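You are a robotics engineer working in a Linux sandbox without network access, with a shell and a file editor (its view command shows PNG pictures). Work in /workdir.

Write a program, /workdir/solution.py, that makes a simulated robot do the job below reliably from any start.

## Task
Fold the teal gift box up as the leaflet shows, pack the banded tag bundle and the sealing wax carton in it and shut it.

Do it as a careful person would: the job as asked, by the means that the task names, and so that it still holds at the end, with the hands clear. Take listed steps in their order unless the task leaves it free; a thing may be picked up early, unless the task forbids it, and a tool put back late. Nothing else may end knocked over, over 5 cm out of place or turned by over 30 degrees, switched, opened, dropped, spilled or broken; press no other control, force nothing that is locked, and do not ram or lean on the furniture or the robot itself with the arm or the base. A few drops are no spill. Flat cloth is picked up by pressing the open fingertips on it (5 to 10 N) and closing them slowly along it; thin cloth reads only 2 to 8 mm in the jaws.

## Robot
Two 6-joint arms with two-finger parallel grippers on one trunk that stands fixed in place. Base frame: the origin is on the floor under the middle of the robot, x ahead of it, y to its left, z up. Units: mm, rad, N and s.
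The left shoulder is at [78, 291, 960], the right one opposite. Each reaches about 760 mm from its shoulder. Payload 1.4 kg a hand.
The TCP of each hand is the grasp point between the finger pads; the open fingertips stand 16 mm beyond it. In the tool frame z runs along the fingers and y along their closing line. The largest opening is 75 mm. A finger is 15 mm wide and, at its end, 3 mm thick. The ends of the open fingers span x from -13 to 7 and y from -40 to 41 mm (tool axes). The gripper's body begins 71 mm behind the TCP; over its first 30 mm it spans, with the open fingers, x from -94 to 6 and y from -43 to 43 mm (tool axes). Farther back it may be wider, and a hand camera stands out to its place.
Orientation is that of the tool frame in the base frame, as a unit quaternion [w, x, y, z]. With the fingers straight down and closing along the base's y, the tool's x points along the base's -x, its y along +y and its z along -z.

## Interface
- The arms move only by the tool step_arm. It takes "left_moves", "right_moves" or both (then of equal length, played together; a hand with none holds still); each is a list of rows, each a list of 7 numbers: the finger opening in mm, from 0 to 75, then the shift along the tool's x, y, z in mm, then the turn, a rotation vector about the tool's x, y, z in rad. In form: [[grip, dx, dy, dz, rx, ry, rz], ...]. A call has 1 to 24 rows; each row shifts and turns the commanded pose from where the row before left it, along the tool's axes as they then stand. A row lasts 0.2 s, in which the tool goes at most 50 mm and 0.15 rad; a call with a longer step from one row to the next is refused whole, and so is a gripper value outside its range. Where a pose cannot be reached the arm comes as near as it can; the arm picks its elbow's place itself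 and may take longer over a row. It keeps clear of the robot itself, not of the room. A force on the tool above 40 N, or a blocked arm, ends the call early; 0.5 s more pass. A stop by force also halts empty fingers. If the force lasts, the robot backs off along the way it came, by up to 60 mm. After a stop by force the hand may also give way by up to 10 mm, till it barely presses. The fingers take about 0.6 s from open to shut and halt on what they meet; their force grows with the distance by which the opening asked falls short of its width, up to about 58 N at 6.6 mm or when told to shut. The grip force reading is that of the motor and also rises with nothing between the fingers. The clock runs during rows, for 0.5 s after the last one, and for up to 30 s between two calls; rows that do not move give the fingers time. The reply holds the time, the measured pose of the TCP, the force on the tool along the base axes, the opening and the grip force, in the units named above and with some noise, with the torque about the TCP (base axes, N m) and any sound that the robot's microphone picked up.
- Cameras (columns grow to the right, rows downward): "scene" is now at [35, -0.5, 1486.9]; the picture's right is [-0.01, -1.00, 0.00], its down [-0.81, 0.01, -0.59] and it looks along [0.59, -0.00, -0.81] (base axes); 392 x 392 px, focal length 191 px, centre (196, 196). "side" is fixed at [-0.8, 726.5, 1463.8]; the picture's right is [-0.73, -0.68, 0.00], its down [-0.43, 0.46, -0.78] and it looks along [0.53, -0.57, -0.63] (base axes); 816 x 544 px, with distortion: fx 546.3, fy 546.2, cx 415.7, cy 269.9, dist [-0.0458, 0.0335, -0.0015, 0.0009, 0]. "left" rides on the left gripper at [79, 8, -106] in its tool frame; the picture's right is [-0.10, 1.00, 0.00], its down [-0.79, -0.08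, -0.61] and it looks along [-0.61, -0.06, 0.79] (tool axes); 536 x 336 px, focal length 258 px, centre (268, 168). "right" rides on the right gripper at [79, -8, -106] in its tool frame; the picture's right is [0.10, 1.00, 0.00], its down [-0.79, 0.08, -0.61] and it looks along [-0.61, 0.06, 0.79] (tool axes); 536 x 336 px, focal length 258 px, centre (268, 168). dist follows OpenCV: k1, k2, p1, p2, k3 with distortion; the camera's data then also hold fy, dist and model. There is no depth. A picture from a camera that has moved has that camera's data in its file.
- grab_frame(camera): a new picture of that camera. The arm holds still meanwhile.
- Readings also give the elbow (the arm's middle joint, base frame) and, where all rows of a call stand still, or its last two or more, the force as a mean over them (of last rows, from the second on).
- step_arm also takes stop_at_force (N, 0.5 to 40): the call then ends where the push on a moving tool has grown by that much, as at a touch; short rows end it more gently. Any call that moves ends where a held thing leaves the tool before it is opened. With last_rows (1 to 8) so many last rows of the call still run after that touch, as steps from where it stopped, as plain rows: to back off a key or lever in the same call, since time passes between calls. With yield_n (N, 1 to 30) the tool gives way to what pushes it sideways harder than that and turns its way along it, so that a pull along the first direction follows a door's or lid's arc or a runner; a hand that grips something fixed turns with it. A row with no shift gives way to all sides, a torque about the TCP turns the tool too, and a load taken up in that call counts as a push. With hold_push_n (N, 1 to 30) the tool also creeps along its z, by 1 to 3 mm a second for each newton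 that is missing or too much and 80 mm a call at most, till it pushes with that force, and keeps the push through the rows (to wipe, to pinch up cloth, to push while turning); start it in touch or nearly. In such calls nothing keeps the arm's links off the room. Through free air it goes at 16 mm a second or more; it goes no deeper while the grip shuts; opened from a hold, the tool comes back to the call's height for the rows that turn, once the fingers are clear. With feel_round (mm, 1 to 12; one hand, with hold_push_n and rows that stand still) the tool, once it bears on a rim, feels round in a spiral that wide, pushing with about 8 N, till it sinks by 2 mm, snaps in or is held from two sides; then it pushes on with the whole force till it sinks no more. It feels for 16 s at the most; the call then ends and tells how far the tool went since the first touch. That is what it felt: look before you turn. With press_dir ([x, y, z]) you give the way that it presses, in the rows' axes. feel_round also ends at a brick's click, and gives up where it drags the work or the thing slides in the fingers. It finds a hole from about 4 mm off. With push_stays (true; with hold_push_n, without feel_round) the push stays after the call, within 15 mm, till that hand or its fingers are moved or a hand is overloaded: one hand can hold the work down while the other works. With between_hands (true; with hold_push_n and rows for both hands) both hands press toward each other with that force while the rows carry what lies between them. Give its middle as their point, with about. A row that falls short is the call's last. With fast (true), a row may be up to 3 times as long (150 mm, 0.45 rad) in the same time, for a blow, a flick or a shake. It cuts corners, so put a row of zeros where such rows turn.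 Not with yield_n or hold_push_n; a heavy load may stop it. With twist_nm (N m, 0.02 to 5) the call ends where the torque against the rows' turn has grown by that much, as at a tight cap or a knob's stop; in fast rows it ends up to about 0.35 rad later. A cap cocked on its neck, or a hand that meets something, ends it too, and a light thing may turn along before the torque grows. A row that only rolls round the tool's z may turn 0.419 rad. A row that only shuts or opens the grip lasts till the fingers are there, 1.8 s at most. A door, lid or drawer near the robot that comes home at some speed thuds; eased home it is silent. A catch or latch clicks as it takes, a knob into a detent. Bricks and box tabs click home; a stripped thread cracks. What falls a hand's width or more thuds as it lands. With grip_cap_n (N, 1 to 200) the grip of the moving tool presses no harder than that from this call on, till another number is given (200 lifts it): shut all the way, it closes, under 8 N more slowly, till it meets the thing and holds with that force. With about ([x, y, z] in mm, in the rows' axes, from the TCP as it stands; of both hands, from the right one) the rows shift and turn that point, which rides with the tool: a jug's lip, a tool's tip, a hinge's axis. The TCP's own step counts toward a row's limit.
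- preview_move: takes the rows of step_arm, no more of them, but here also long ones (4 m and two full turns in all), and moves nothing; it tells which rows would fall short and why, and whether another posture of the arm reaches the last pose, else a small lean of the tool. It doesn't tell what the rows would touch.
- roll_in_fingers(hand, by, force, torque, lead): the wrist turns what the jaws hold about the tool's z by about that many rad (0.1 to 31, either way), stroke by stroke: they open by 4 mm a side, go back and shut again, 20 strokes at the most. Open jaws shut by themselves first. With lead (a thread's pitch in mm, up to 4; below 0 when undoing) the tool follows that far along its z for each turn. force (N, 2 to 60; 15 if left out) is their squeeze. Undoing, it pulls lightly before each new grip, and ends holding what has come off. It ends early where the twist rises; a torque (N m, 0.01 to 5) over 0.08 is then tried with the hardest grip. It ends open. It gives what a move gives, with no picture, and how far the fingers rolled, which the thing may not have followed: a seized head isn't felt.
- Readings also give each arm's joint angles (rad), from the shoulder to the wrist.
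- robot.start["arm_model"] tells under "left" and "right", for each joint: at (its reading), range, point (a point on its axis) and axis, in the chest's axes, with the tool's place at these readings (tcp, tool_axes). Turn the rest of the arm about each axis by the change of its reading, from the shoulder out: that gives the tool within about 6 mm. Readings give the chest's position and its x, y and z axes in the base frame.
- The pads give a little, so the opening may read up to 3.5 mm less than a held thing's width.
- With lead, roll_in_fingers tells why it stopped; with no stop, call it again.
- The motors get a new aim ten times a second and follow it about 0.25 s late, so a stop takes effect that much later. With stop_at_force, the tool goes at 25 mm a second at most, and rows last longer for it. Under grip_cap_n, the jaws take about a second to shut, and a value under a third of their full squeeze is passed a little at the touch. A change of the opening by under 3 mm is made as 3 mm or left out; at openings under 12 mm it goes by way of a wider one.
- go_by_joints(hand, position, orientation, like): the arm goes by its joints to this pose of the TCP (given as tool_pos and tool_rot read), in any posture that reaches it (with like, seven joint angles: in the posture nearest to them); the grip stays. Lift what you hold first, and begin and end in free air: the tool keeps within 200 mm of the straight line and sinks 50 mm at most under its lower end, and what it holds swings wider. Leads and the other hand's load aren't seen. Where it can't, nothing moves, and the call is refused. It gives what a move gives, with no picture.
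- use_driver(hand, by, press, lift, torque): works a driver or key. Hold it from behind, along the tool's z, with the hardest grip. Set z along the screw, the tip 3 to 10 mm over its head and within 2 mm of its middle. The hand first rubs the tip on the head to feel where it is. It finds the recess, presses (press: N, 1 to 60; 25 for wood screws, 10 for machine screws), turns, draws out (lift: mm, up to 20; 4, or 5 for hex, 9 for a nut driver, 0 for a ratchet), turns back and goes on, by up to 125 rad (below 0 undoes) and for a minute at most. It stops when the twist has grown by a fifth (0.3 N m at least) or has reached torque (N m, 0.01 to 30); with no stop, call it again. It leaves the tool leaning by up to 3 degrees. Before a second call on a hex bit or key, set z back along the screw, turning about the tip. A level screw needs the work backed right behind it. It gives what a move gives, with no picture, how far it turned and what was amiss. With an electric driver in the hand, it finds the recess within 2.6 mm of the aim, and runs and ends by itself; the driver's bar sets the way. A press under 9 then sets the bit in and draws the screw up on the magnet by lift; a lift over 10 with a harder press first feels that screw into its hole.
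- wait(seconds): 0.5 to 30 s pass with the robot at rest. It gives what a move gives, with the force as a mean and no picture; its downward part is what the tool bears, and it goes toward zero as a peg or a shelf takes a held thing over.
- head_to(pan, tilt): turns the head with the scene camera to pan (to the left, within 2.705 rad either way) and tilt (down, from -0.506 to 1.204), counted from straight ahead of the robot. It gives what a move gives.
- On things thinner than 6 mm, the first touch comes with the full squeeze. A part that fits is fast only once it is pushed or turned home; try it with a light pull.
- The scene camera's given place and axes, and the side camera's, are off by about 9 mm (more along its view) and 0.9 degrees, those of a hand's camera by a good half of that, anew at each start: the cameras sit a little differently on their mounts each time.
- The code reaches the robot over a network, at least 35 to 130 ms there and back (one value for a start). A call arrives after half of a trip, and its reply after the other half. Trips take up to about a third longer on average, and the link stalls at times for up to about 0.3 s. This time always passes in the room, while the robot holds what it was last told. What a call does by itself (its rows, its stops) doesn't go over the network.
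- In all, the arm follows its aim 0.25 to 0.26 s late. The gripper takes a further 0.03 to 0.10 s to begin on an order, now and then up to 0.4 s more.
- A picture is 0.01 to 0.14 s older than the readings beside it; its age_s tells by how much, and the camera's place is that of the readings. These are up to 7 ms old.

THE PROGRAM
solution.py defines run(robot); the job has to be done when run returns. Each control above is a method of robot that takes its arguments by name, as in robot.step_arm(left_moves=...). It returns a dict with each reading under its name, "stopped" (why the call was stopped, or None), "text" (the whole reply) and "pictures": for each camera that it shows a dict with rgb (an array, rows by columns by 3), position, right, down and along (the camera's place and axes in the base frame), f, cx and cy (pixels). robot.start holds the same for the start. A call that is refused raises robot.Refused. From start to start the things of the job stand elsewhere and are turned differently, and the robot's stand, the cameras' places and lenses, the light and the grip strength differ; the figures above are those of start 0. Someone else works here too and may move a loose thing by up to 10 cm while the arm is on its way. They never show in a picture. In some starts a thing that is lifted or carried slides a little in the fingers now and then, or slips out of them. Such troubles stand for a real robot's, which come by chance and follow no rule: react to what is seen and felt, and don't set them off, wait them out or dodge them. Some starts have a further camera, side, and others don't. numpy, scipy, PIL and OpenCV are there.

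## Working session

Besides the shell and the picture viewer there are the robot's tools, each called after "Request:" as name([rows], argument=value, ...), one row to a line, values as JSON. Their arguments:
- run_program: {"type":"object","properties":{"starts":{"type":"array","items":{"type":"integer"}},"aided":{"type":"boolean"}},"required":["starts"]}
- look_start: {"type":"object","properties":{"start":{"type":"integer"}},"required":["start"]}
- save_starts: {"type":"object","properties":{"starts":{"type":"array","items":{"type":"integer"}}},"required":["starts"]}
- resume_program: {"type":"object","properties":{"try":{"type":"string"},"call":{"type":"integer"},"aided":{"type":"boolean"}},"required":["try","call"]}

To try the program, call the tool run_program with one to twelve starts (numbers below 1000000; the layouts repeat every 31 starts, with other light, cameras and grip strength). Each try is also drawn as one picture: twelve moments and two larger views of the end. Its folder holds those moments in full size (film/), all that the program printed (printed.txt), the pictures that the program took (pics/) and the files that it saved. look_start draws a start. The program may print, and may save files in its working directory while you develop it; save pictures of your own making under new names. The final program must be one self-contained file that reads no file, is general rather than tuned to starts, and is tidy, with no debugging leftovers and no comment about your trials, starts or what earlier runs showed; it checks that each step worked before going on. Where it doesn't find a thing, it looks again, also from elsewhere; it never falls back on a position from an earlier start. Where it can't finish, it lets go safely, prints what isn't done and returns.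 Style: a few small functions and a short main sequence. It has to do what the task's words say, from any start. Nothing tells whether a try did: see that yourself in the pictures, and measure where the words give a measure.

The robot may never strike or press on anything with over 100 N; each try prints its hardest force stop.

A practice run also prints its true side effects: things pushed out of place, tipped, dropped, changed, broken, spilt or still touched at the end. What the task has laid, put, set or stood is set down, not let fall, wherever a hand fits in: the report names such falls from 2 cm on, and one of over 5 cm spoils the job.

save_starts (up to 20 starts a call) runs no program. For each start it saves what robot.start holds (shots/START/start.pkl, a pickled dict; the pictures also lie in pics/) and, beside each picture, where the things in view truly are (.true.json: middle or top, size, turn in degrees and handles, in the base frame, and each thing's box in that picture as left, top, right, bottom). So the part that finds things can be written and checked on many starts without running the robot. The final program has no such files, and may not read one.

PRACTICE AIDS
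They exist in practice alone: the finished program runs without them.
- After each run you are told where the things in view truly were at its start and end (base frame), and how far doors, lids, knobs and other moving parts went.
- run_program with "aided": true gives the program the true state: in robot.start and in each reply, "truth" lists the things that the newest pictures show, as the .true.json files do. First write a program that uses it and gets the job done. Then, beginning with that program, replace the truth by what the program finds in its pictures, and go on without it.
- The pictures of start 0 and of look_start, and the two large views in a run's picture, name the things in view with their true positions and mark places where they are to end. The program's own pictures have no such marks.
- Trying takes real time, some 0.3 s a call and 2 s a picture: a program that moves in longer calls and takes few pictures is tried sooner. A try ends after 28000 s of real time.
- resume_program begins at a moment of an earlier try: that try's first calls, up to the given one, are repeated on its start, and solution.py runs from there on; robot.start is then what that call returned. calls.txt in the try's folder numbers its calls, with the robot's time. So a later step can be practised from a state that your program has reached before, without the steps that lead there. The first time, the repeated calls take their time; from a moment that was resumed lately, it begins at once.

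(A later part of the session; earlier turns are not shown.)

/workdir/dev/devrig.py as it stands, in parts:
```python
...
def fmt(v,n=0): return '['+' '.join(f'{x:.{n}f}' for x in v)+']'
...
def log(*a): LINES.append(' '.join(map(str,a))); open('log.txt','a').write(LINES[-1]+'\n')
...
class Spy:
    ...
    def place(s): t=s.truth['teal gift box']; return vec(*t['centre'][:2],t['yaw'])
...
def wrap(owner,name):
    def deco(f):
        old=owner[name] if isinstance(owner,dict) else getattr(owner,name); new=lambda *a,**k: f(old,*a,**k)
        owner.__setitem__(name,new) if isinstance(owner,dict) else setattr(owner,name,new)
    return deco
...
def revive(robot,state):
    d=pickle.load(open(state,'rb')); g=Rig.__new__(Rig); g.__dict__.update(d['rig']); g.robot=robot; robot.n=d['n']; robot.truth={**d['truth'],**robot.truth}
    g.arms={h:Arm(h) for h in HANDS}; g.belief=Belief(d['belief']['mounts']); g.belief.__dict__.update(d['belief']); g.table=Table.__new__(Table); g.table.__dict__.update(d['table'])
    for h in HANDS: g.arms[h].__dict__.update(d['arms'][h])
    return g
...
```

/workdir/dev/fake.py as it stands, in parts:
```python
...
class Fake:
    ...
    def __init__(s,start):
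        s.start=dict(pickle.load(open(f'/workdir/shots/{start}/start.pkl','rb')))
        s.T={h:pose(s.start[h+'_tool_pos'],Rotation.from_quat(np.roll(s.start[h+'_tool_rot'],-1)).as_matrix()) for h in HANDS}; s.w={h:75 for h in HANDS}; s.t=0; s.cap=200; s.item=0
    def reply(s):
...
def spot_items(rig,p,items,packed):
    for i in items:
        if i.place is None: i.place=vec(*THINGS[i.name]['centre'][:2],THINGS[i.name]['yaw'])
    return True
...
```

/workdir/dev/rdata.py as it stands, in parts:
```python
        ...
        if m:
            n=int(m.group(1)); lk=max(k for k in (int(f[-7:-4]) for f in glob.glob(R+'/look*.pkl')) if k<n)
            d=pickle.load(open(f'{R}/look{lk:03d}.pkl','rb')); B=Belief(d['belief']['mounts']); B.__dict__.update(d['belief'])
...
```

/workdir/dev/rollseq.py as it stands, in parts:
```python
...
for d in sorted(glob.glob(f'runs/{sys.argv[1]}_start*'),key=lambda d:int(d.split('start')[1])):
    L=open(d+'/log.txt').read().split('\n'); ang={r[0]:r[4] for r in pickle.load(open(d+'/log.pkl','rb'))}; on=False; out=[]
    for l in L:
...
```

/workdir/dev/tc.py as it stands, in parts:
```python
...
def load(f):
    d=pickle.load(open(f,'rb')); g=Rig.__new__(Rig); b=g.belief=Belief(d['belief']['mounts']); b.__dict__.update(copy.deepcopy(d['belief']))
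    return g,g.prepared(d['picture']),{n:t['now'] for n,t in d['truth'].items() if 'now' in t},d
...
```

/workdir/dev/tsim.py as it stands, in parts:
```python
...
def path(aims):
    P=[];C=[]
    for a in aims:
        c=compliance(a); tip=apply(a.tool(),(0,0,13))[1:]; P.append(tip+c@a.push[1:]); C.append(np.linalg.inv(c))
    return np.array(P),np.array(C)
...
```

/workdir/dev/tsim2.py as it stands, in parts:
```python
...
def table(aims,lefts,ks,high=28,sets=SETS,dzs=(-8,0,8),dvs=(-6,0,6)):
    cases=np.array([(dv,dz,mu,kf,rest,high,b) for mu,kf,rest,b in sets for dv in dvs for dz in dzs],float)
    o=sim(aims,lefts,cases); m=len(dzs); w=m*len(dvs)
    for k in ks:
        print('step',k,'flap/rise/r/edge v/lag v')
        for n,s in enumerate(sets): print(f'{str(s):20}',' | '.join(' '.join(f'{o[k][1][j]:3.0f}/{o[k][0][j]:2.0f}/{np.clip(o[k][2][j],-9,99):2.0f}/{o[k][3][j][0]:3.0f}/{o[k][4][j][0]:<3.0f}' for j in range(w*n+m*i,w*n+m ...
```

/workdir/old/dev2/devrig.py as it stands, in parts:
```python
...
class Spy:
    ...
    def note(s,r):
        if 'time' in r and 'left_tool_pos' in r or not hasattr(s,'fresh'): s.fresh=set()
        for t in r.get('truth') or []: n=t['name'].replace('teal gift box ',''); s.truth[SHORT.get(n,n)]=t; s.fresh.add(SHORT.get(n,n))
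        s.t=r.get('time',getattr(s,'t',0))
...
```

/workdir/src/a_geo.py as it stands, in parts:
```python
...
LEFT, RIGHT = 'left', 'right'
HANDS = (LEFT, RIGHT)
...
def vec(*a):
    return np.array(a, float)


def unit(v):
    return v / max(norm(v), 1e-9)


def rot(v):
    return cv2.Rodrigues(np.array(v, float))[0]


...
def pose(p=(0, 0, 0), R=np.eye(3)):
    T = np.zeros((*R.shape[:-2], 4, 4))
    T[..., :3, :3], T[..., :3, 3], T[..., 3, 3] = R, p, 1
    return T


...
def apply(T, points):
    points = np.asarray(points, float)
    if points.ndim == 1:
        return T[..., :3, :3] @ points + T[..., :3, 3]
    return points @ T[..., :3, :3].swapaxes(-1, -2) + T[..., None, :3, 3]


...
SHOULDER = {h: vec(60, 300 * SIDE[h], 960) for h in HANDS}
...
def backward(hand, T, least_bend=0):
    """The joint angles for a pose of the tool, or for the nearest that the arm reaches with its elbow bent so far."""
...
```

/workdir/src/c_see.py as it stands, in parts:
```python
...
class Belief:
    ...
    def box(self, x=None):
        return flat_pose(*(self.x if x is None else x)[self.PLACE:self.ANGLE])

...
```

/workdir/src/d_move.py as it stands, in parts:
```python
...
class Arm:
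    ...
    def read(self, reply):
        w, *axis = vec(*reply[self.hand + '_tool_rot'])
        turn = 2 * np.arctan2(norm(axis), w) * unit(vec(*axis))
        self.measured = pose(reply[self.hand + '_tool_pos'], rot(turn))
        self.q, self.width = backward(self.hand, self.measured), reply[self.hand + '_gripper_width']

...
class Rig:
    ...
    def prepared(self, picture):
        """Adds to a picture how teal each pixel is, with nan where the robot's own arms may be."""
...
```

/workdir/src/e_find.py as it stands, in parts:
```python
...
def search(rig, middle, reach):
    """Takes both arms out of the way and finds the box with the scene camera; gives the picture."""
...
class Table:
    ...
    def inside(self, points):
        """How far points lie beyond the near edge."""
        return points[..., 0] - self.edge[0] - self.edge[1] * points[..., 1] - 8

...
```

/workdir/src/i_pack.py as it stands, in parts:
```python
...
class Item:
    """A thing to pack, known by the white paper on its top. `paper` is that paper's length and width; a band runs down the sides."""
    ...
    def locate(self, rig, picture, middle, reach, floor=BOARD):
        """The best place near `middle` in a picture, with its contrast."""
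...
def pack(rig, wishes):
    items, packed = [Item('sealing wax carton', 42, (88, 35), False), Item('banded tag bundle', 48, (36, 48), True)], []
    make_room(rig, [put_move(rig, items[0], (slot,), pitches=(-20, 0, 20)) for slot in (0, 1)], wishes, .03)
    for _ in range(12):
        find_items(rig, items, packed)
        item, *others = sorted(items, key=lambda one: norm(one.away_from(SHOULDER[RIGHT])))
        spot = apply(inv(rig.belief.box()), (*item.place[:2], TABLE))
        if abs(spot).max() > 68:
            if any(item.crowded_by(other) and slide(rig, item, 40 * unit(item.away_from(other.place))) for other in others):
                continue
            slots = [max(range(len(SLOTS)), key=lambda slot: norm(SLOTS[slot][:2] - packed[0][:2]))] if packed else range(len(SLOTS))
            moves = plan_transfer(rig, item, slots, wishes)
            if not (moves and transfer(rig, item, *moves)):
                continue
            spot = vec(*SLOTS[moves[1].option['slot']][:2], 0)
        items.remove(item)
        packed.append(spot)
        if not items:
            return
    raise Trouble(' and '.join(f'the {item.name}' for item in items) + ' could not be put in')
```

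```bash
cd /workdir; cat dev/ed.py; cat dev/b.sh; cat dev/p2.py; cat dev/devrig.py; cat /tmp/g6.py; ls runs/068_start10 | grep -v look | head -50
```

```text
def edit(p,*pairs):
    p='/workdir/src/'+p; s=open(p).read()
    for a,b in pairs:
        if isinstance(a,tuple):
            i=s.index(a[0]); j=s.index(a[1],i) if a[1] else len(s); s=s[:i]+b+s[j:]
        else:
            assert s.count(a)==1,(a,s.count(a)); s=s.replace(a,b)
    open(p,'w').write(s)
#!/bin/bash
cd /workdir; cat src/[a-y]_*.py dev/devrig.py "$@" > solution.py; python3 -m py_compile solution.py && echo built
LIMIT=1400
def plan(): return [survey,fold_sides,fold_front,fold_lid,pack_box,shut_box]

import os, pickle, time, traceback
def fmt(v,n=0): return '['+' '.join(f'{x:.{n}f}' for x in v)+']'
SHORT={'left side':'near','right side':'far','front wall':'front','wall top':'top','inner wall':'inner','back wall':'back','lid':'lid','lid flap':'flap',
 'left front ear':'near front ear','right front ear':'far front ear','left back ear':'near back ear','right back ear':'far back ear','left lid wing':'near wing','right lid wing':'far wing'}
ABB={n:(''.join(w[0] for w in n.split()) if ' ' in n else n) for n in CREASES}
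START=int(os.getcwd().split('start')[-1].split('_')[0]) if 'start' in os.getcwd() else -1
LINES=[]
def log(*a): LINES.append(' '.join(map(str,a))); open('log.txt','a').write(LINES[-1]+'\n')
def draw(belief,c,k=1):
    im=cv2.resize(c['rgb'][...,::-1],None,fx=k,fy=k,interpolation=cv2.INTER_CUBIC); T=inv(belief.camera(c))@belief.box()
    for n,F in panel_frames(belief.angles()).items():
        Q=apply(T@F,raised(PANELS[n][3]))
        for a,b in zip(Q,np.roll(Q,1,0)):
            if min(a[2],b[2])>10: cv2.line(im,*[tuple(int(v) for v in np.clip(((project(c,x)+.5)*k-.5)*16,-1e6,1e6)) for x in(a,b)],(0,0,255),1,cv2.LINE_AA,4)
    return im
class Spy:
    def __init__(s,robot): s.r=robot; s.n=0; s.truth={}; s.start=robot.start; s.Refused=robot.Refused; s.log=[]; s.fresh=set(); s.t=0; s.note(robot.start); s.shown={}
    def note(s,r):
        s.fresh=set()
        for t in r.get('truth') or []: n=t['name'].replace('teal gift box ',''); s.truth[SHORT.get(n,n)]=t; s.fresh.add(SHORT.get(n,n))
        s.t=r.get('time',s.t)
    def __getattr__(s,name):
        def call(**kw):
            if s.t>LIMIT: raise TimeoutError
            r=getattr(s.r,name)(**kw); s.n+=1; s.note(r)
            s.log.append((s.n,name,kw,{k:v for k,v in r.items() if k not in('pictures','text','truth')},s.angles()))
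            for k,v in r.items():
                if (k in('stopped','heard') or k.startswith(('left hand','right hand'))) and v: log(f'   !{s.n} {k[:22]}: {str(v)[:80]}')
            return r
        return call
    def angles(s): return {n:t['now'] for n,t in s.truth.items() if 'now' in t}
    def place(s): t=s.truth['teal gift box']; return vec(*t['centre'][:2],t['yaw'])
    def changes(s):
        new={n:a for n,a in s.angles().items() if abs(a-s.shown.get(n,0))>1.5}; s.shown.update(new); out=[f'{ABB[n]}={a:.0f}' for n,a in new.items()]
        for n,t in s.truth.items():
            if 'centre' in t and 'now' not in t and 'yaw' in t and n not in CREASES:
                p=vec(*t['centre'],t['yaw'])
                if n not in s.shown: s.shown[n]=p
                elif (abs(p-s.shown[n])>(3,3,30 if 'box' in n else 3,1.5)).any(): s.shown[n]=p; out.append(n.split()[-1]+fmt(p[[0,1,3]] if 'box' in n else p))
        return ' '.join(out)
def say(g,*a): log(g.robot.n,f'{g.robot.t:.0f}s',*a,g.robot.changes())
def wrap(owner,name):
    def deco(f):
        old=owner[name] if isinstance(owner,dict) else getattr(owner,name); new=lambda *a,**k: f(old,*a,**k)
        owner.__setitem__(name,new) if isinstance(owner,dict) else setattr(owner,name,new)
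    return deco
def mark(g,name=''):
    d=dict(rig={k:v for k,v in vars(g).items() if k not in('robot','arms','belief','table')},n=g.robot.n,truth=g.robot.truth,arms={h:vars(a) for h,a in g.arms.items()},belief=vars(g.belief),table=g.table and vars(g.table))
    pickle.dump(d,open(f'state{g.robot.n}.pkl','wb')); say(g,'MARK',name)
def revive(robot,state):
    d=pickle.load(open(state,'rb')); g=Rig.__new__(Rig); g.__dict__.update(d['rig']); g.robot=robot; robot.n=d['n']; robot.truth={**d['truth'],**robot.truth}
    g.arms={h:Arm(h) for h in HANDS}; g.belief=Belief(d['belief']['mounts']); g.belief.__dict__.update(d['belief']); g.table=Table.__new__(Table); g.table.__dict__.update(d['table'])
    for h in HANDS: g.arms[h].__dict__.update(d['arms'][h])
    return g
FITS=[]; SNAP=True; LIMIT=900
def snap(g,name):
    cam='side' if 'side' in g.robot.start['pictures'] else 'scene'
    p=g.robot.grab_frame(camera=cam)['pictures'][cam]
    if 'rgb' not in p or 'position' not in p: return
    c=apply(inv(camera_pose(p)),apply(g.belief.box(),(0,20,30))); x,y=project(p,c); k=p['f']/c[2]; s=420/(460*k)
    cv2.imwrite(f'd{g.robot.n:03d}_{name}.jpg',cv2.warpAffine(p['rgb'][...,::-1],np.array([[s,0,210-s*x],[0,s,170-s*y]]),(420,320),flags=cv2.INTER_CUBIC))
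@wrap(Fit,'solve')
def _(old,s):
    r=old(s); FITS.append(s.agreement(r[0])); return r
@wrap(Fit,'surprises')
def _(old,s,z,*a):
    r=old(s,z,*a)
    if r: log('   SURPRISE',{ABB[k]:v for k,v in r.items()})
    return r
@wrap(Rig,'look')
def _(old,g,camera,picture=None):
    picture=picture or g.picture(camera); b=g.belief
    pickle.dump(dict(picture={k:v for k,v in picture.items() if k not in('teal','blue')},belief=vars(b),truth=g.robot.truth,fresh=g.robot.fresh),open(f'look{g.robot.n:03d}.pkl','wb'))
    tip=lambda: apply(inv(b.box())@g.tool(camera),FINGERTIPS) if camera in HANDS else b.place.copy()
    before=tip(); ok=old(g,camera,picture); t=g.robot.angles(); a=b.angles()
    wrong=' '.join(f'{ABB[n]}:{a[n]:.0f}/{t[n]:.0f}' for n in t if abs(a[n]-t[n])>4 and n in g.robot.fresh)
    e=b.place-g.robot.place() if 'teal gift box' in g.robot.fresh else np.zeros(3)
    say(g,f'look {camera[0]} {FITS[-1][0]:.0f}/{FITS[-1][1]}{"" if ok else " BAD"} d{fmt(tip()-before)}',('E'+fmt(e))*int((abs(e)>(5,5,2)).any()),wrong and 'W '+wrong,'|')
    cv2.imwrite(f'fit{g.robot.n:03d}.jpg',draw(b,picture)); return ok
@wrap(Move,'do')
def _(old,m,*stages,**kw):
    r=old(m,*stages,**kw); g=m.rig; h=m.hand
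    if SNAP and stages[-1] not in('above','free','grip','land','level','last','near','out',0,2,4,'lean','open','up') and m.build.__qualname__[:5] not in('press','pinch','fold_'): snap(g,h[0]+'_'+str(stages[-1]))
    if stages[-1] not in('above','free') or len(stages)>1:
        held=m.holder and hasattr(m.holder,'landed') and kw.get('brace')
        say(g,' ',h[0],'+'.join(map(str,stages)),f'e{fmt(g.off_aim(h,m.aims[stages[-1]][-1]))} g{g.arms[h].width:.0f}/{g.reply[h+"_gripper_force"]:.0f}',
            f'o{g.outer_share(h,m.aims["level"][0]):.2f}' if stages[-1] in('land','level') and 'level' in m.aims else f'F{norm(m.aims["last"][-1].push):.1f}' if stages[-1]=='last' else '',
            'h'+fmt(g.off_aim(m.holder.hand,m.holder.aims['hold'][-1])-m.holder.landed) if held else '')
    return r
@wrap(Move,'settle_on')
def _(old,m,n):
    old(m,n); log('  >',m.build.__qualname__.split('.')[0],m.hand[0],*[f'{k[:2]}{v}' for k,v in m.option.items()],f's{m.scores(m.rig.belief.place[None])[0,n]:.2f} c{m.costs[n]:.2f} pair{getattr(m,"score",0):.2f}')
@wrap(globals(),'shift_box')
def _(old,g,mover,goal):
    say(g,'SHIFT',fmt(g.belief.place),'->',fmt(goal)); old(g,mover,goal)
@wrap(Item,'locate')
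def _(old,s,g,picture,middle,reach,*a):
    r=old(s,g,picture,middle,reach,*a)
    if reach[2]<90:
        t=g.robot.truth.get(s.name); say(g,'locate',s.name.split()[-1],picture['name'][0],f'{r[0]:.2f}',fmt(r[1]),t and 'true'+fmt([*t['centre'],t['yaw']]))
        pickle.dump(dict(picture={k:v for k,v in picture.items() if k not in('teal','blue')},belief=vars(g.belief),truth=g.robot.truth,args=(s.name,middle,reach,*a)),open(f'item{g.robot.n:03d}.pkl','wb'))
    return r
@wrap(Rig,'play')
def _(old,g,path,**kw):
    for h in path[0]:
        m=min(joint_room(p[h][0]) for p in path)
        if m<-.005: log('   UNREACHABLE',h,round(m,2),fmt(min((p[h][0] for p in path),key=joint_room),2))
    return old(g,path,**kw)
for _n in ('survey','fold','hoist_front','fold_ears','raise_front','set_upright','roll_over','click_home','lock_front','pack','lift_lid','lower_lid','shut'):
    @wrap(globals(),_n)
    def _(old,g,*a,_n=_n,**k):
        log('==',_n,*[x for x in a if isinstance(x,str)]); r=old(g,*a,**k); mark(g,_n); return r
STATE=None; STATES={}
def plan(): return [survey,fold_sides,fold_front,fold_lid,pack_box,shut_box]
def run(robot):
    global STATE
    STATE=STATE or (robot.start['time']>1 and STATES[START]); t=time.time(); robot=Spy(robot); g=revive(robot,STATE) if STATE else Rig(robot)
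    try:
        for step in plan():
            try: step(g)
            except Trouble as e: say(g,'TROUBLE',e); print('TROUBLE',e); withdraw(g); break
        else: STATE or withdraw(g)
    except Exception: log(traceback.format_exc()); print(LINES[-1][-300:])
    finally: pickle.dump(robot.log,open('log.pkl','wb')); print('real',round(time.time()-t),'sim',round(robot.t))
@wrap(Move,'take_hold')
def _(old,m):
    r=old(m); m.landed=m.rig.off_aim(m.hand,m.aims['hold'][-1]); return r
import os,sys; os.environ['OMP_NUM_THREADS']='1'; os.chdir('/tmp')
import glob
exec(''.join(open(f).read() for f in sorted(glob.glob('/workdir/src/[a-y]_*.py')))+open('/workdir/dev/devrig.py').read())
class R: truth={}
g=revive(R(),sys.argv[1]); print(g.belief.place, {k:round(v) for k,v in g.belief.angles().items() if abs(v)>5}, g.table.edge)
X=range(400,561,30); Y=range(-40,401,40); A=(-45,-27,-9,9,27,45)
P=np.array([(x,y,a) for a in A for x in X for y in Y],float)
def show(name,s):
    s=s.reshape(len(A),len(X),len(Y)); print(name,'  y=',list(Y))
    for k0 in (0,3):
        print('yaw',A[k0:k0+3])
        for i,x in enumerate(X): print(x,' |'.join(''.join(f'{v:4.0f}' for v in s[k,i]) for k in range(k0,k0+3)))
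show('room',np.clip(table_room(g,P),-99,99))
m=fold_move(g,'near'); show('near',np.clip(100*m.fitness(P),-99,99))
print([(o,round(c,2)) for o,c in zip(m.options,m.costs) if o['along']==0 and o['pitch']==0])
cv2.imwrite('/workdir/v/free.png',cv2.resize(np.clip(g.table.free*2,0,255).astype(np.uint8)[::-1,::-1],None,fx=3,fy=3))
calls.txt
d138_r_squeeze.jpg
d152_l_squeeze.jpg
d165_r_squeeze.jpg
d179_l_squeeze.jpg
d212_r_down.jpg
d215_r_swing.jpg
d228_r_swing.jpg
d230_r_stay.jpg
d262_r_1.jpg
d265_r_3.jpg
d268_r_5.jpg
d430_r_down.jpg
d433_r_lift.jpg
d437_r_down.jpg
d465_r_down.jpg
d468_r_lift.jpg
d472_r_down.jpg
d531_l_down.jpg
d543_r_hold.jpg
d547_l_swing.jpg
d550_l_hold.jpg
d557_r_bend.jpg
d559_r_down.jpg
d562_r_home.jpg
film
film.png
fit003.jpg
fit006.jpg
fit009.jpg
fit013.jpg
fit018.jpg
fit021.jpg
fit024.jpg
fit028.jpg
fit031.jpg
fit034.jpg
fit038.jpg
fit042.jpg
fit046.jpg
fit051.jpg
fit056.jpg
fit060.jpg
fit065.jpg
fit070.jpg
fit075.jpg
fit079.jpg
fit083.jpg
fit087.jpg
fit093.jpg
```

```bash
cd /workdir; for s in 2 10; do echo "=== $s"; awk '/^== pack/,/MARK pack/' runs/068_start$s/log.txt | grep -E "locate|SHIFT|slide|UNREACH|pick|MARK" | cut -c1-150 | head -60; ls runs/068_start$s/pics | grep scene | grep png | tr '\n' ' '; ls runs/068_start$s | grep state | tr '\n' ' '; done
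```

```text
=== 2
370 777s SHIFT [494 124 28] -> [374 -36 10] 
  > slide r le10 ro-60 s-0.24 c0.09 pair-0.24
386 805s locate bundle r 0.04 [267 24 0] true[461 -191 764 178] 
392 815s locate bundle r 0.08 [292 23 10] true[461 -191 764 178] 
  > slide r le10 ro0 s-0.24 c0.11 pair-0.24
398 824s locate bundle r 0.05 [267 -11 24] true[461 -191 764 178] 
  > slide r le10 ro0 s-0.23 c0.11 pair-0.23
403 833s locate bundle r 0.07 [292 20 8] true[461 -191 764 178] 
408 842s locate bundle r 0.06 [269 -24 -14] true[461 -191 764 178] 
414 851s locate carton r 0.38 [467 -280 -8] true[453 -291 764 171] 
426 865s locate carton r 0.33 [383 -65 11] true[375 -75 761 -171] 
  > slide r le10 ro0 s-0.21 c0.09 pair-0.21
431 874s locate bundle r 0.07 [293 20 10] true[461 -191 764 178] 
436 882s locate bundle r 0.07 [280 27 20] true[461 -191 764 178] 
442 890s locate bundle r 0.35 [481 -181 0] true[461 -191 764 178] 
454 904s locate bundle r 0.33 [367 1 10] true[353 -9 761 -172] 
454 904s MARK pack 
000_scene.png 003_scene.png 036_scene.png 434_scene.png 440_scene.png 446_scene.png 451_scene.png 456_scene.png 462_scene.png 479_scene.png 484_scene.png 490_scene.png 565_scene.png state103.pkl state185.pkl state200.pkl state226.pkl state238.pkl state253.pkl state268.pkl state290.pkl state296.pkl state297.pkl state31.pkl state314.pkl state343.pkl state370.pkl state454.pkl state480.pkl state49.pkl state495.pkl state512.pkl state71.pkl === 10
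428 867s locate carton r 0.41 [534 -200 -16] true[537 -206 764 -18] 
440 884s locate carton r 0.32 [297 101 -20] true[306 97 761 158] 
  > slide r le10 ro0 s-0.91 c0.01 pair-0.91
  > slide r le10 ro0 s-0.91 c0.01 pair-0.91
   UNREACHABLE right -0.13 [0.48 1.44 0.25 1.61 1.62 0.77]
   UNREACHABLE right -0.13 [0.48 1.43 0.25 1.53 1.62 0.77]
445 895s locate bundle r 0.00 [823 130 -54] true[513 -303 764 -11] 
  > slide r le10 ro0 s-0.91 c0.01 pair-0.91
  > slide r le10 ro0 s-0.91 c0.01 pair-0.91
   UNREACHABLE right -0.13 [0.48 1.44 0.25 1.61 1.62 0.77]
   UNREACHABLE right -0.13 [0.48 1.43 0.25 1.53 1.62 0.77]
451 906s locate bundle r 0.00 [823 130 -54] true[513 -303 764 -11] 
  > slide r le10 ro0 s-0.91 c0.01 pair-0.91
  > slide r le10 ro0 s-0.91 c0.01 pair-0.91
   UNREACHABLE right -0.13 [0.48 1.44 0.25 1.61 1.62 0.77]
   UNREACHABLE right -0.13 [0.48 1.43 0.25 1.53 1.62 0.77]
457 917s locate bundle r 0.00 [823 129 -54] true[513 -303 764 -11] 
463 925s locate bundle r 0.28 [505 -297 -10] true[513 -303 764 -11] 
475 942s locate bundle r 0.36 [328 158 -21] true[330 157 761 158] 
475 942s MARK pack 
000_scene.png 003_scene.png 036_scene.png 476_scene.png 493_scene.png 499_scene.png 505_scene.png 511_scene.png 622_scene.png state122.pkl state182.pkl state202.pkl state218.pkl state233.pkl state248.pkl state268.pkl state274.pkl state275.pkl state302.pkl state31.pkl state324.pkl state422.pkl state475.pkl state488.pkl state500.pkl state511.pkl state536.pkl state551.pkl state56.pkl state568.pkl state83.pkl 
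```

```bash
cd /workdir; cat dev/sheet.py; python3 dev/sheet.py sc 3 1.3 runs/068_start2/pics/003_scene.png runs/068_start2/pics/434_scene.png runs/068_start2/pics/484_scene.png runs/068_start10/pics/036_scene.png runs/068_start10/pics/476_scene.png runs/068_start10/pics/499_scene.png; ls runs/*/pics/*_scene.png | wc -l; ls shots | wc -l; ls shots/$(ls shots | head -1)/ shots/$(ls shots | head -1)/pics
```

```text
#!/usr/bin/env python3
"""sheet.py out cols scale files..."""
import sys,cv2,numpy as np,os
out,cols,sc=sys.argv[1],int(sys.argv[2]),float(sys.argv[3])
ims=[]
for f in sys.argv[4:]:
    im=cv2.imread(f); k=sc*536/im.shape[1]
    im=cv2.resize(im,None,fx=k,fy=k,interpolation=cv2.INTER_CUBIC if k>1 else cv2.INTER_AREA)
    cv2.putText(im,os.path.basename(f)[:-4],(3,14),0,.5,(0,0,255),1); ims.append(im)
H=max(i.shape[0] for i in ims);W=max(i.shape[1] for i in ims)
ims=[np.pad(i,((0,H-i.shape[0]),(0,W-i.shape[1]),(0,0))) for i in ims]
while len(ims)%cols: ims.append(ims[0]*0)
cv2.imwrite('/workdir/v/'+out+'.png',np.vstack([np.hstack(ims[i:i+cols]) for i in range(0,len(ims),cols)]))
729
31
shots/0/:
pics
start.pkl

shots/0/pics:
000_left.json
000_left.png
000_left.true.json
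000_right.json
000_right.png
000_right.true.json
000_scene.json
000_scene.png
000_scene.true.json
000_side.json
000_side.png
000_side.true.json
```

View /workdir/v/sc.png

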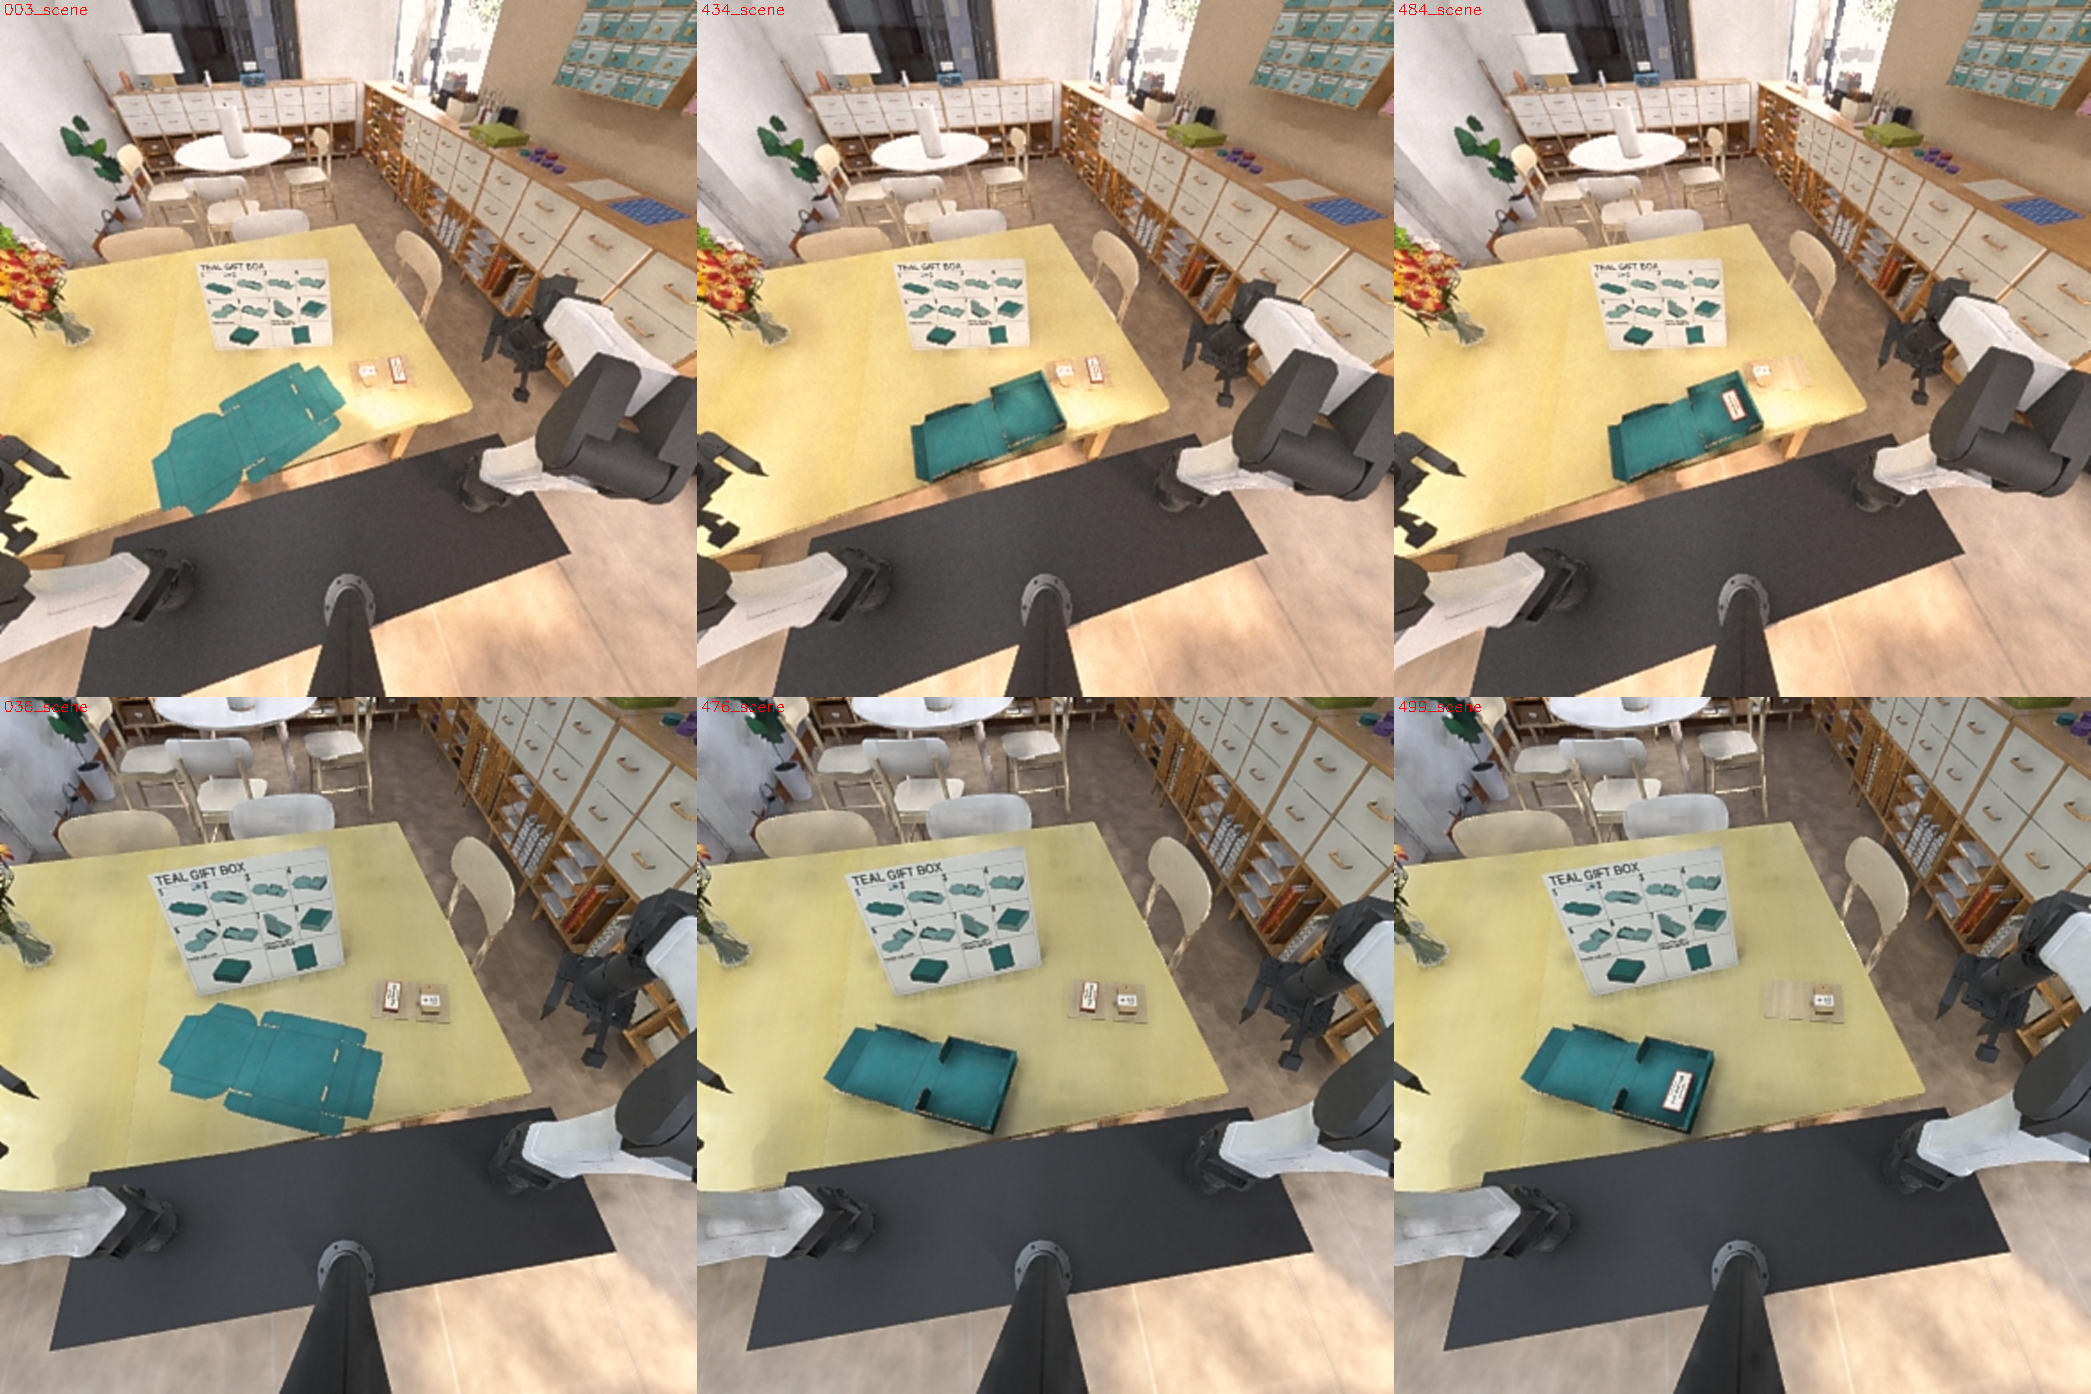

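```bash
cd /workdir; cat src/d_move.py | sed -n 60,289p; cat runs/068_start2/pics/434_scene.json; cat shots/0/pics/000_scene.true.json | python3 -c "
import json,sys
for t in json.load(sys.stdin)['things'] if False else (lambda d: d if isinstance(d,list) else list(d.values())[0])(json.load(sys.stdin)):
    print(str(t)[:150])
" | grep -v "teal gift box " | head
```

```text
        turn = 2 * np.arctan2(norm(axis), w) * unit(vec(*axis))
        self.measured = pose(reply[self.hand + '_tool_pos'], rot(turn))
        self.q, self.width = backward(self.hand, self.measured), reply[self.hand + '_gripper_width']

    def start_afresh(self, lost=True):
        """After a stop, which slackens both arms, the commanded pose is known only roughly till the next rest in free air."""
        self.wanted, self.command, self.push, self.lost = self.q, self.measured, np.zeros(3), lost

    def bearable(self, q, point, push):
        """As much of a push as the arm can keep up between calls without counting as blocked."""
        lead = forward(self.hand, pushing(self.hand, q, point, push)) - forward(self.hand, q)
        return push * min(1, 82 / max(norm(lead[:3, 3]), 1))

    def command_for(self, q, point, push):
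        if q[2] < .52:                  # a stretched-out arm is hard to steer
            q = backward(self.hand, forward(self.hand, q), .28)
        self.slack = np.clip(self.slack + (q - self.wanted) / .002, -1, 1)
        self.wanted, self.push = q, push
        return forward(self.hand, pushing(self.hand, q, point, push) + STICTION * self.slack + self.bias)

    def rows_needed(self, command, speed):
        D = inv(self.command) @ command
        return int(max(norm(D[:3, 3]) / 49, norm(rotvec(D[:3, :3])) / .148) / speed) + 1

    def rows_to(self, command, count):
        rows = []
        for left in range(count, 0, -1):
            D = inv(self.command) @ command
            row = np.r_[np.round(D[:3, 3] / left, 1), np.round(rotvec(D[:3, :3]) / left, 3)]
            self.command = self.command @ nudge(row)
            rows.append([float(self.opening), *map(float, row)])
        return rows


class Rig:
    """The robot, with what is known of it and of the box."""

    def __init__(self, robot):
        self.robot, self.arms, self.heard, self.table = robot, {h: Arm(h) for h in HANDS}, '', None
        pictures = robot.start['pictures']
        self.take(robot.start)
        for arm in self.arms.values():
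            arm.start_afresh(False)
            arm.opening = 75
        self.given_mounts = {h: inv(self.arms[h].measured) @ camera_pose(pictures[h]) for h in HANDS}
        self.belief = Belief({h: find_mount(pictures[h], h) for h in HANDS})

    def take(self, reply):
        self.reply = reply
        for arm in self.arms.values():
            arm.read(reply)

    def tool(self, hand):
        return self.belief.tool(hand, self.arms[hand].q)

    def aimed(self, hand):
        return self.belief.tool(hand, self.arms[hand].wanted)

    def send(self, rows, options):
        """Runs rows; tells whether all were done."""
        total = len(next(iter(rows.values())))
        for i in range(0, total, 24):
            self.take(self.robot.step_arm(**{h + '_moves': r[i:i + 24] for h, r in rows.items()}, **options))
            self.heard += str(self.reply.get('heard') or '')
            short = [h for h in rows if any(key.startswith(h + ' hand') for key in self.reply)]
            if short or self.reply['stopped']:
                for h in HANDS if self.reply['stopped'] else short if i + 24 >= total else rows:
                    self.arms[h].start_afresh()
                return False
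        return True

    def play(self, path, **options):
        """Runs a list of {hand: (joints, opening, point, push)}; tells whether all of it was done."""
        rows = {h: [] for h in path[0]}
        for i, moment in enumerate(path):
            pause, commands = i == len(path) - 1 or max(map(len, rows.values())) > 20, {}
            for h, (q, opening, point, push) in moment.items():
                arm = self.arms[h]
                arm.opening = np.clip(opening, 0, 75)
                commands[h] = arm.command_for(q, point, arm.bearable(q, point, push) if pause else push)
            count = max(self.arms[h].rows_needed(commands[h], 2 if options.get('fast') else 1) for h in rows)
            rows = {h: rows[h] + self.arms[h].rows_to(commands[h], count) for h in rows}
            if pause:
                if not self.send(rows, options):
                    return False
                rows = {h: [] for h in rows}
        return True

    def go(self, ways, frame=None, **options):
        """Takes each hand straight through its list of aims, both in step. Aims are in the box's frame unless another is given."""
        frame = self.belief.box() if frame is None else frame
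        now, path = {h: (self.aimed(h), self.arms[h].push) for h in ways}, []
        for aims in zip(*ways.values()):
            legs, count = {}, 1
            for h, aim in zip(ways, aims):
                aim, (T, push) = aim.seen_from(frame), now[h]
                start, turn = apply(T, aim.point), rotvec(aim.axes @ T[:3, :3].T)
                count = max(count, norm(aim.place - start) / aim.pace, norm(aim.tool()[:3, 3] - T[:3, 3]) / 40,
                            norm(turn) / min(.12, aim.pace / 250), norm(aim.push - push) / 6)
                legs[h], now[h] = (aim, start, T[:3, :3], turn, push), (aim.tool(), aim.push)
            for t in np.linspace(0, 1, int(np.ceil(count - 1e-3)) + 1)[1:]:
                path.append({h: (self.belief.joints(h, aim.but(place=start + t * (aim.place - start), axes=rot(t * turn) @ R).tool()),
                                 aim.order(), aim.point, push + t * (aim.push - push))
                             for h, (aim, start, R, turn, push) in legs.items()})
        return self.play(path, **options)

    def outer_share(self, hand, aim):
        """What share of a downward push is borne by the finger that does not hold the aim's point."""
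        across = turned(self.tool(hand), -2 * aim.point * (0, 1, 0)) / 1000
        force, torque = (vec(*self.reply[hand + key]) for key in ('_wrist_force', '_wrist_torque'))
        full = np.cross(across, (0, 0, max(force[2], 10)))
        return .5 + torque @ full / (full @ full)

    def off_aim(self, hand, aim):
        """By how much the hand's point lies beyond an aim, in the box's frame."""
        return apply(inv(self.belief.box()) @ self.tool(hand), aim.point) - aim.place

    def settle(self, hand):
        """Learns from a rest in free air by how much the arm misses its aim."""
        arm = self.arms[hand]
        if arm.lost or abs(arm.wanted - arm.q).max() > .025:
            arm.wanted, arm.command, arm.lost = arm.q, arm.measured @ inv(forward(hand, arm.wanted)) @ arm.command, False
        arm.bias = np.clip(arm.bias + .5 * (arm.wanted - arm.q), -.012, .012)

    def reachable_above(self, hand, T, height):
        """Joint angles with the fingertips above those of T, leant outward as far as the wrist needs."""
        tips = apply(T, FINGERTIPS)
        tips[2] = max(tips[2], TABLE + height)
        out = tips - SHOULDER[hand]
        heading, best = np.degrees(np.arctan2(out[1], out[0])), None
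        for lean in (*range(0, 61, 5), *range(-5, -31, -5)):
            q = self.belief.joints(hand, Aim(tips, leaning(lean, heading) @ T[:3, :3], 0).tool())
            if best is None or joint_room(q) > joint_room(best):
                best = q
            if joint_room(q) > .06:
                break
        return best

    def between(self, hand, start, goal):
        """Joint angles from one posture to another, never lower than the line between both ends."""
        ends = [apply(forward(hand, q), FINGERTIPS) for q in (start, goal)]
        way = []
        for t in np.linspace(0, 1, int(max(abs(goal - start).max() / .2, norm(ends[1] - ends[0]) / 50)) + 2)[1:]:
            q = start + t * (goal - start)
            T = forward(hand, q)
            sunk = (1 - t) * ends[0][2] + t * ends[1][2] - apply(T, FINGERTIPS)[2]
            higher = backward(hand, pose((0, 0, sunk)) @ T)
            way.append(higher if sunk > 1 and joint_room(higher) > .02 else q)
        return way

    def commanded_balls(self, hand):
        arm = self.arms[hand]
        return arm_balls(hand, backward(hand, arm.command), arm.opening)

    def route(self, hand, goal, opening):
        """A way to those joint angles that keeps clear of the robot, the other arm and the box."""
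        start, other = self.arms[hand].wanted, self.commanded_balls(OTHER[hand])
        frames, to_box, best = panel_frames(self.belief.angles()), inv(self.belief.box()), (-np.inf, None)

        def room(q):
            balls, own = arm_balls(hand, q, opening), moved(to_box @ self.belief.tool(hand, q), hand_balls(round(opening), True))
            return min(body_room(hand, balls), gap(balls, other) - APART, box_gap(own, frames) - 8)

        def aside(q, swing, up):
            return self.reachable_above(hand, pose((0, 0, up)) @ self.belief.tool(hand, q - vec(swing, 0, 0, 0, 0, 0)), 0)

        enough = min(room(start), room(goal), 0) - 1
        for swing, up in ((0, 0), (.25, 0), (0, 80), (.5, 40), (.25, 150), (.8, 100), (.5, 220)):
            stops = [start, aside(start, swing, up), aside(goal, swing, up), goal] if swing or up else [start, goal]
            way = [q for a, b in zip(stops, stops[1:]) for q in self.between(hand, a, b)]
            least = min(map(room, way))
            if least > best[0] and min(map(joint_room, way)) > -.02:
                best = (least, way)
            if best[0] > enough:
                break
        return best[1] or [goal]

    def rise(self, hand, height):
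        """Lifts a hand straight up if its fingertips are lower than that."""
        if apply(self.aimed(hand), FINGERTIPS)[2] < TABLE + height - 3:
            T = self.belief.tool(hand, self.reachable_above(hand, self.aimed(hand), height))
            self.go({hand: [Aim(apply(T, FINGERTIPS), T[:3, :3], self.arms[hand].opening)]}, pose())

    def travel(self, hand, aim, height=80, frame=None, gently=False):
        """Takes a hand over the top of the box to rest above an aim."""
        frame = self.belief.box() if frame is None else frame
        goal = self.reachable_above(hand, frame @ aim.tool(), height)
        self.belief.new_posture(hand)
        for _ in range(3):
            self.rise(hand, min(height, 80))
            way = self.route(hand, goal, aim.opening)
            if self.play([{hand: (q, aim.order(), FINGERTIPS, np.zeros(3))} for q in way + way[-1:]], fast=not gently):
                return self.settle(hand)
            self.rise(hand, 130)
        raise Trouble(f'the {hand} arm cannot get through')

    def park(self, *hands):
        for h in hands:
            out = 50 if h == LEFT else -35
            aim = Aim(SHOULDER[h] + (290 * cos(out), 290 * sin(out), -20), hand_axes(90 + out, 20, out), 75)
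            if norm(self.aimed(h)[:3, 3] - aim.tool()[:3, 3]) > 30:
                self.travel(h, aim, 190, pose())

    def picture(self, camera):
        picture = dict(self.robot.grab_frame(camera=camera)['pictures'][camera], name=camera)
        if camera in HANDS:
            picture['joints'] = backward(camera, camera_pose(picture) @ inv(self.given_mounts[camera]))
        picture['arms'] = {h: (arm.q, arm.width) for h, arm in self.arms.items()}
        return self.prepared(picture)

    def prepared(self, picture):
        """Adds to a picture how teal each pixel is, with nan where the robot's own arms may be."""
        hidden, to_camera = np.zeros(picture['rgb'].shape[:2], np.uint8), inv(self.belief.camera(picture))
        for h, (q, width) in picture['arms'].items():
            balls = moved(to_camera @ self.belief.tool(h, q) @ inv(forward(h, q)), arm_balls(h, q, width, False))
            for ball in balls[balls[:, 2] > 50 + balls[:, 3]]:
                radius = (ball[3] + (1.5 if h == picture['name'] else 8)) * picture['f'] * norm(ball[:3]) / ball[2] ** 2
                cv2.circle(hidden, tuple(int(v) for v in project(picture, ball[:3])), int(radius) + 1, 1, -1)
        if picture['name'] in HANDS:
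            hidden[int(project(picture, apply(inv(self.belief.mounts[picture['name']]), (8, 0, -63)))[1]):] = 1
        else:
            platform = apply(to_camera, [(x, y, 860) for x, y in ((160, 416), (160, -416), (0, -416), (0, 416))])
            cv2.fillConvexPoly(hidden, project(picture, platform).astype(np.int32), 1)
        picture['teal'], picture['blue'] = tealness(picture['rgb'])
        picture['teal'][hidden > 0] = np.nan
        return picture

    def look(self, camera, picture=None):
        """Updates the belief from one picture; tells whether the box was seen as believed."""
        return self.belief.see(picture or self.picture(camera), min(apply(self.tool(h), FINGERTIPS)[2] for h in HANDS) > TABLE + 45)
{"position": [33.5, -20.6, 1488.5], "right": [-0.2509, -0.968, 0.0], "down": [-0.7696, 0.1995, -0.6066], "along": [0.5872, -0.1522, -0.795], "f": 146.1, "cx": 196.0, "cy": 196.0, "age_s": 0.021}Traceback (most recent call last):
  File "<string>", line 3, in <module>
    for t in json.load(sys.stdin)['things'] if False else (lambda d: d if isinstance(d,list) else list(d.values())[0])(json.load(sys.stdin)):
             ^^^^^^^^^^^^^^^^^^^^^^^^^^^^^^^^^^^^^^^^^^^^^^^^^^^^^^^^^^^^^^^^^^^^^^^^^^^^^^^^^^^^^^^^^^^^^^^^^^^^^^^^^^^^^^^^^^^^^^^^^^^^^^^
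TypeError: 'float' object is not iterable
```

```bash
cd /workdir; cat > dev/itemset.py <<'EOF'
"""collects scene pictures with item truth -> /tmp/itemset.pkl"""
import os,sys,glob,json,re; os.environ['OMP_NUM_THREADS']='1'; os.chdir('/tmp')
exec(''.join(open(f).read() for f in sorted(glob.glob('/workdir/src/[a-y]_*.py')))+open('/workdir/dev/devrig.py').read())
out=[]
num=lambda f:int(re.findall(r'(\d+)\.pkl',f)[0])
for d in sorted(glob.glob('/workdir/runs/0[56]?_start*')):
    if not os.path.exists(d+'/log.pkl') or not glob.glob(d+'/state*.pkl'): continue
    try:
        L=pickle.load(open(d+'/log.pkl','rb')); txt=open(d+'/log.txt').read()
        grabs=[l for l in L if l[1]=='grab_frame' and l[2]['camera']=='scene']
        pics=sorted(glob.glob(d+'/pics/*_scene.png'))[1:]
        if len(pics)!=len(grabs) or L[0][0]>2: print('skip',d,len(pics),len(grabs)); continue
        states=sorted(glob.glob(d+'/state*.pkl'),key=num); st=pickle.load(open(states[0],'rb'))
        if st['n']>60: continue
        pk=sorted(glob.glob(d+'/look*.pkl')+glob.glob(d+'/item*.pkl'),key=num)
        m=re.search(r'(\d+) \d+s MARK \w+[^\n]*\n== pack',txt); e=re.search(r'(\d+) \d+s MARK pack',txt)
        lo,hi=(int(m.group(1)),int(e.group(1)) if e else 9999) if m else (9999,9999)
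        last=[g for g in grabs if g[0]<=st['n']][-1]
        for g,p in zip(grabs,pics):
            n=g[0]
            if not(g is last or lo<n<=hi): continue
            after=[f for f in pk if num(f)>=n]; before=[f for f in pk if num(f)<=n]
            if not after: continue
            b=st if g is last else pickle.load(open(before[-1],'rb')); t=st if g is last else pickle.load(open(after[0],'rb'))
            pic=json.load(open(p[:-3]+'json')); pic['rgb']=cv2.imread(p)[...,::-1].copy(); pic['name']='scene'
            pic['arms']={h:(backward(h,pose(g[3][h+'_tool_pos'],rot((lambda w,*a:2*np.arctan2(norm(a),w)*unit(vec(*a)))(*g[3][h+'_tool_rot'])))),75) for h in HANDS} if 'left_tool_pos' in g[3] else {h:(st['arms'][h]['q'],75) for h in HANDS}
            out.append(dict(tag=f'{os.path.basename(d)}:{n}',pic=pic,belief=b['belief'],state=states[0],survey=g is last,truth={k:t['truth'][k] for k in('sealing wax carton','banded tag bundle') if k in t['truth']}))
    except Exception as ex: print('err',d,repr(ex))
pickle.dump(out,open('/tmp/itemset.pkl','wb')); print(len(out),sum(o['survey'] for o in out))
EOF
python3 dev/itemset.py | tail -20
cat > dev/itemtest.py <<'EOF'
import os,sys,glob; os.environ['OMP_NUM_THREADS']='1'; os.chdir('/tmp')
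exec(''.join(open(f).read() for f in sorted(glob.glob('/workdir/src/[a-y]_*.py')))+open('/workdir/dev/devrig.py').read().split("@wrap(Fit,'solve')")[0])
class R: truth={}
S=pickle.load(open('/tmp/itemset.pkl','rb')); S=[s for s in S if re.search(sys.argv[1],s['tag'])] if len(sys.argv)>1 and (re:=__import__('re')) else S
for s in S:
    if len(s['truth'])<2: continue
    g=revive(R(),s['state']); g.belief.__dict__.update(s['belief']); pic=g.prepared(dict(s['pic']))
    items=[Item('sealing wax carton', 42, (88, 35), False), Item('banded tag bundle', 48, (36, 48), True)]
    P={i.name:vec(*s['truth'][i.name]['centre']) for i in items}
    inbox=[i for i in items if abs(apply(inv(g.belief.box()),P[i.name])[:2]).max()<75]
    packed=[apply(inv(g.belief.box()),P[i.name])*(1,1,0) for i in inbox]; items=[i for i in items if i not in inbox]
    t=time.time(); ok=spot_items(g,pic,items,packed); t=time.time()-t
    line=''
    for i in items:
        c=i.locate(g,pic,(*P[i.name][:2],0),(28,28,90))
        e=norm(i.place[:2]-P[i.name][:2]) if i.place is not None else 999
        line+=f' {i.name.split()[-1]} c{c[0]:.2f} e{e:.0f}'+(f' WRONG {fmt(i.place)} c{i.locate(g,pic,i.place,(4,4,10))[0]:.2f}' if e>35 and i.place is not None else '')+f' r{norm((P[i.name]-SHOULDER[RIGHT])[:2]):.0f} in{g.table.inside(P[i.name]):.0f}'
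    print(s['tag'],'S'*s['survey'],'' if ok else 'FAIL',f'{t:.1f}s',line,flush=True)
EOF
timeout 500 python3 dev/itemtest.py > /tmp/it0.txt; wc -l /tmp/it0.txt; grep -E "WRONG|FAIL" /tmp/it0.txt
```

```text
skip /workdir/runs/053_start9 13 14
skip /workdir/runs/057_start9 6 7
skip /workdir/runs/062_start17 0 0
skip /workdir/runs/064_start17 2 3
188 112
188 /tmp/it0.txt
060_start10:31 S  1.4s  carton c0.15 e6 r486 in325 bundle c0.12 e567 WRONG [852 151 -12] c0.14 r453 in298
065_start11:528   0.5s  bundle c0.02 e178 WRONG [546 -14 -12] c0.21 r386 in69
065_start11:532   0.5s  bundle c0.01 e121 WRONG [499 -46 -10] c0.23 r386 in69
065_start11:536   0.5s  bundle c0.02 e79 WRONG [468 -77 -10] c0.24 r386 in69
065_start14:467   1.4s  carton c0.06 e64 WRONG [660 -157 -94] c0.17 r553 in237 bundle c0.13 e4 r716 in401
065_start27:590   0.7s  bundle c0.04 e54 WRONG [646 -177 -74] c0.14 r547 in238
068_start10:31 S  1.5s  carton c0.15 e6 r486 in325 bundle c0.12 e567 WRONG [852 151 -12] c0.14 r453 in298
068_start10:425   1.5s  carton c0.15 e2 r486 in325 bundle c0.12 e575 WRONG [854 160 -12] c0.13 r453 in298
068_start10:442   0.5s  bundle c0.12 e576 WRONG [854 161 -12] c0.13 r453 in298
068_start10:448   0.4s  bundle c0.12 e576 WRONG [854 161 -12] c0.13 r453 in298
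068_start10:454   0.4s  bundle c0.12 e575 WRONG [854 160 -12] c0.13 r453 in298
068_start2:383   1.5s  carton c0.14 e15 r393 in170 bundle c0.14 e274 WRONG [269 4 4] c0.15 r416 in185
068_start2:389   1.6s  carton c0.14 e15 r393 in170 bundle c0.14 e274 WRONG [268 4 12] c0.17 r416 in185
068_start2:395   1.5s  carton c0.14 e14 r393 in170 bundle c0.14 e272 WRONG [271 3 -6] c0.15 r416 in185
068_start2:400   1.7s  carton c0.14 e14 r393 in170 bundle c0.14 e269 WRONG [273 2 -10] c0.16 r416 in185
068_start2:405   1.7s  carton c0.14 e14 r393 in170 bundle c0.14 e275 WRONG [268 5 10] c0.15 r416 in185
068_start2:428   0.8s  bundle c0.14 e272 WRONG [272 4 0] c0.15 r416 in185
068_start2:433   0.8s  bundle c0.14 e274 WRONG [268 3 24] c0.16 r416 in185
068_start5:499   1.0s  carton c0.02 e264 WRONG [403 66 -18] c0.11 r403 in178
```

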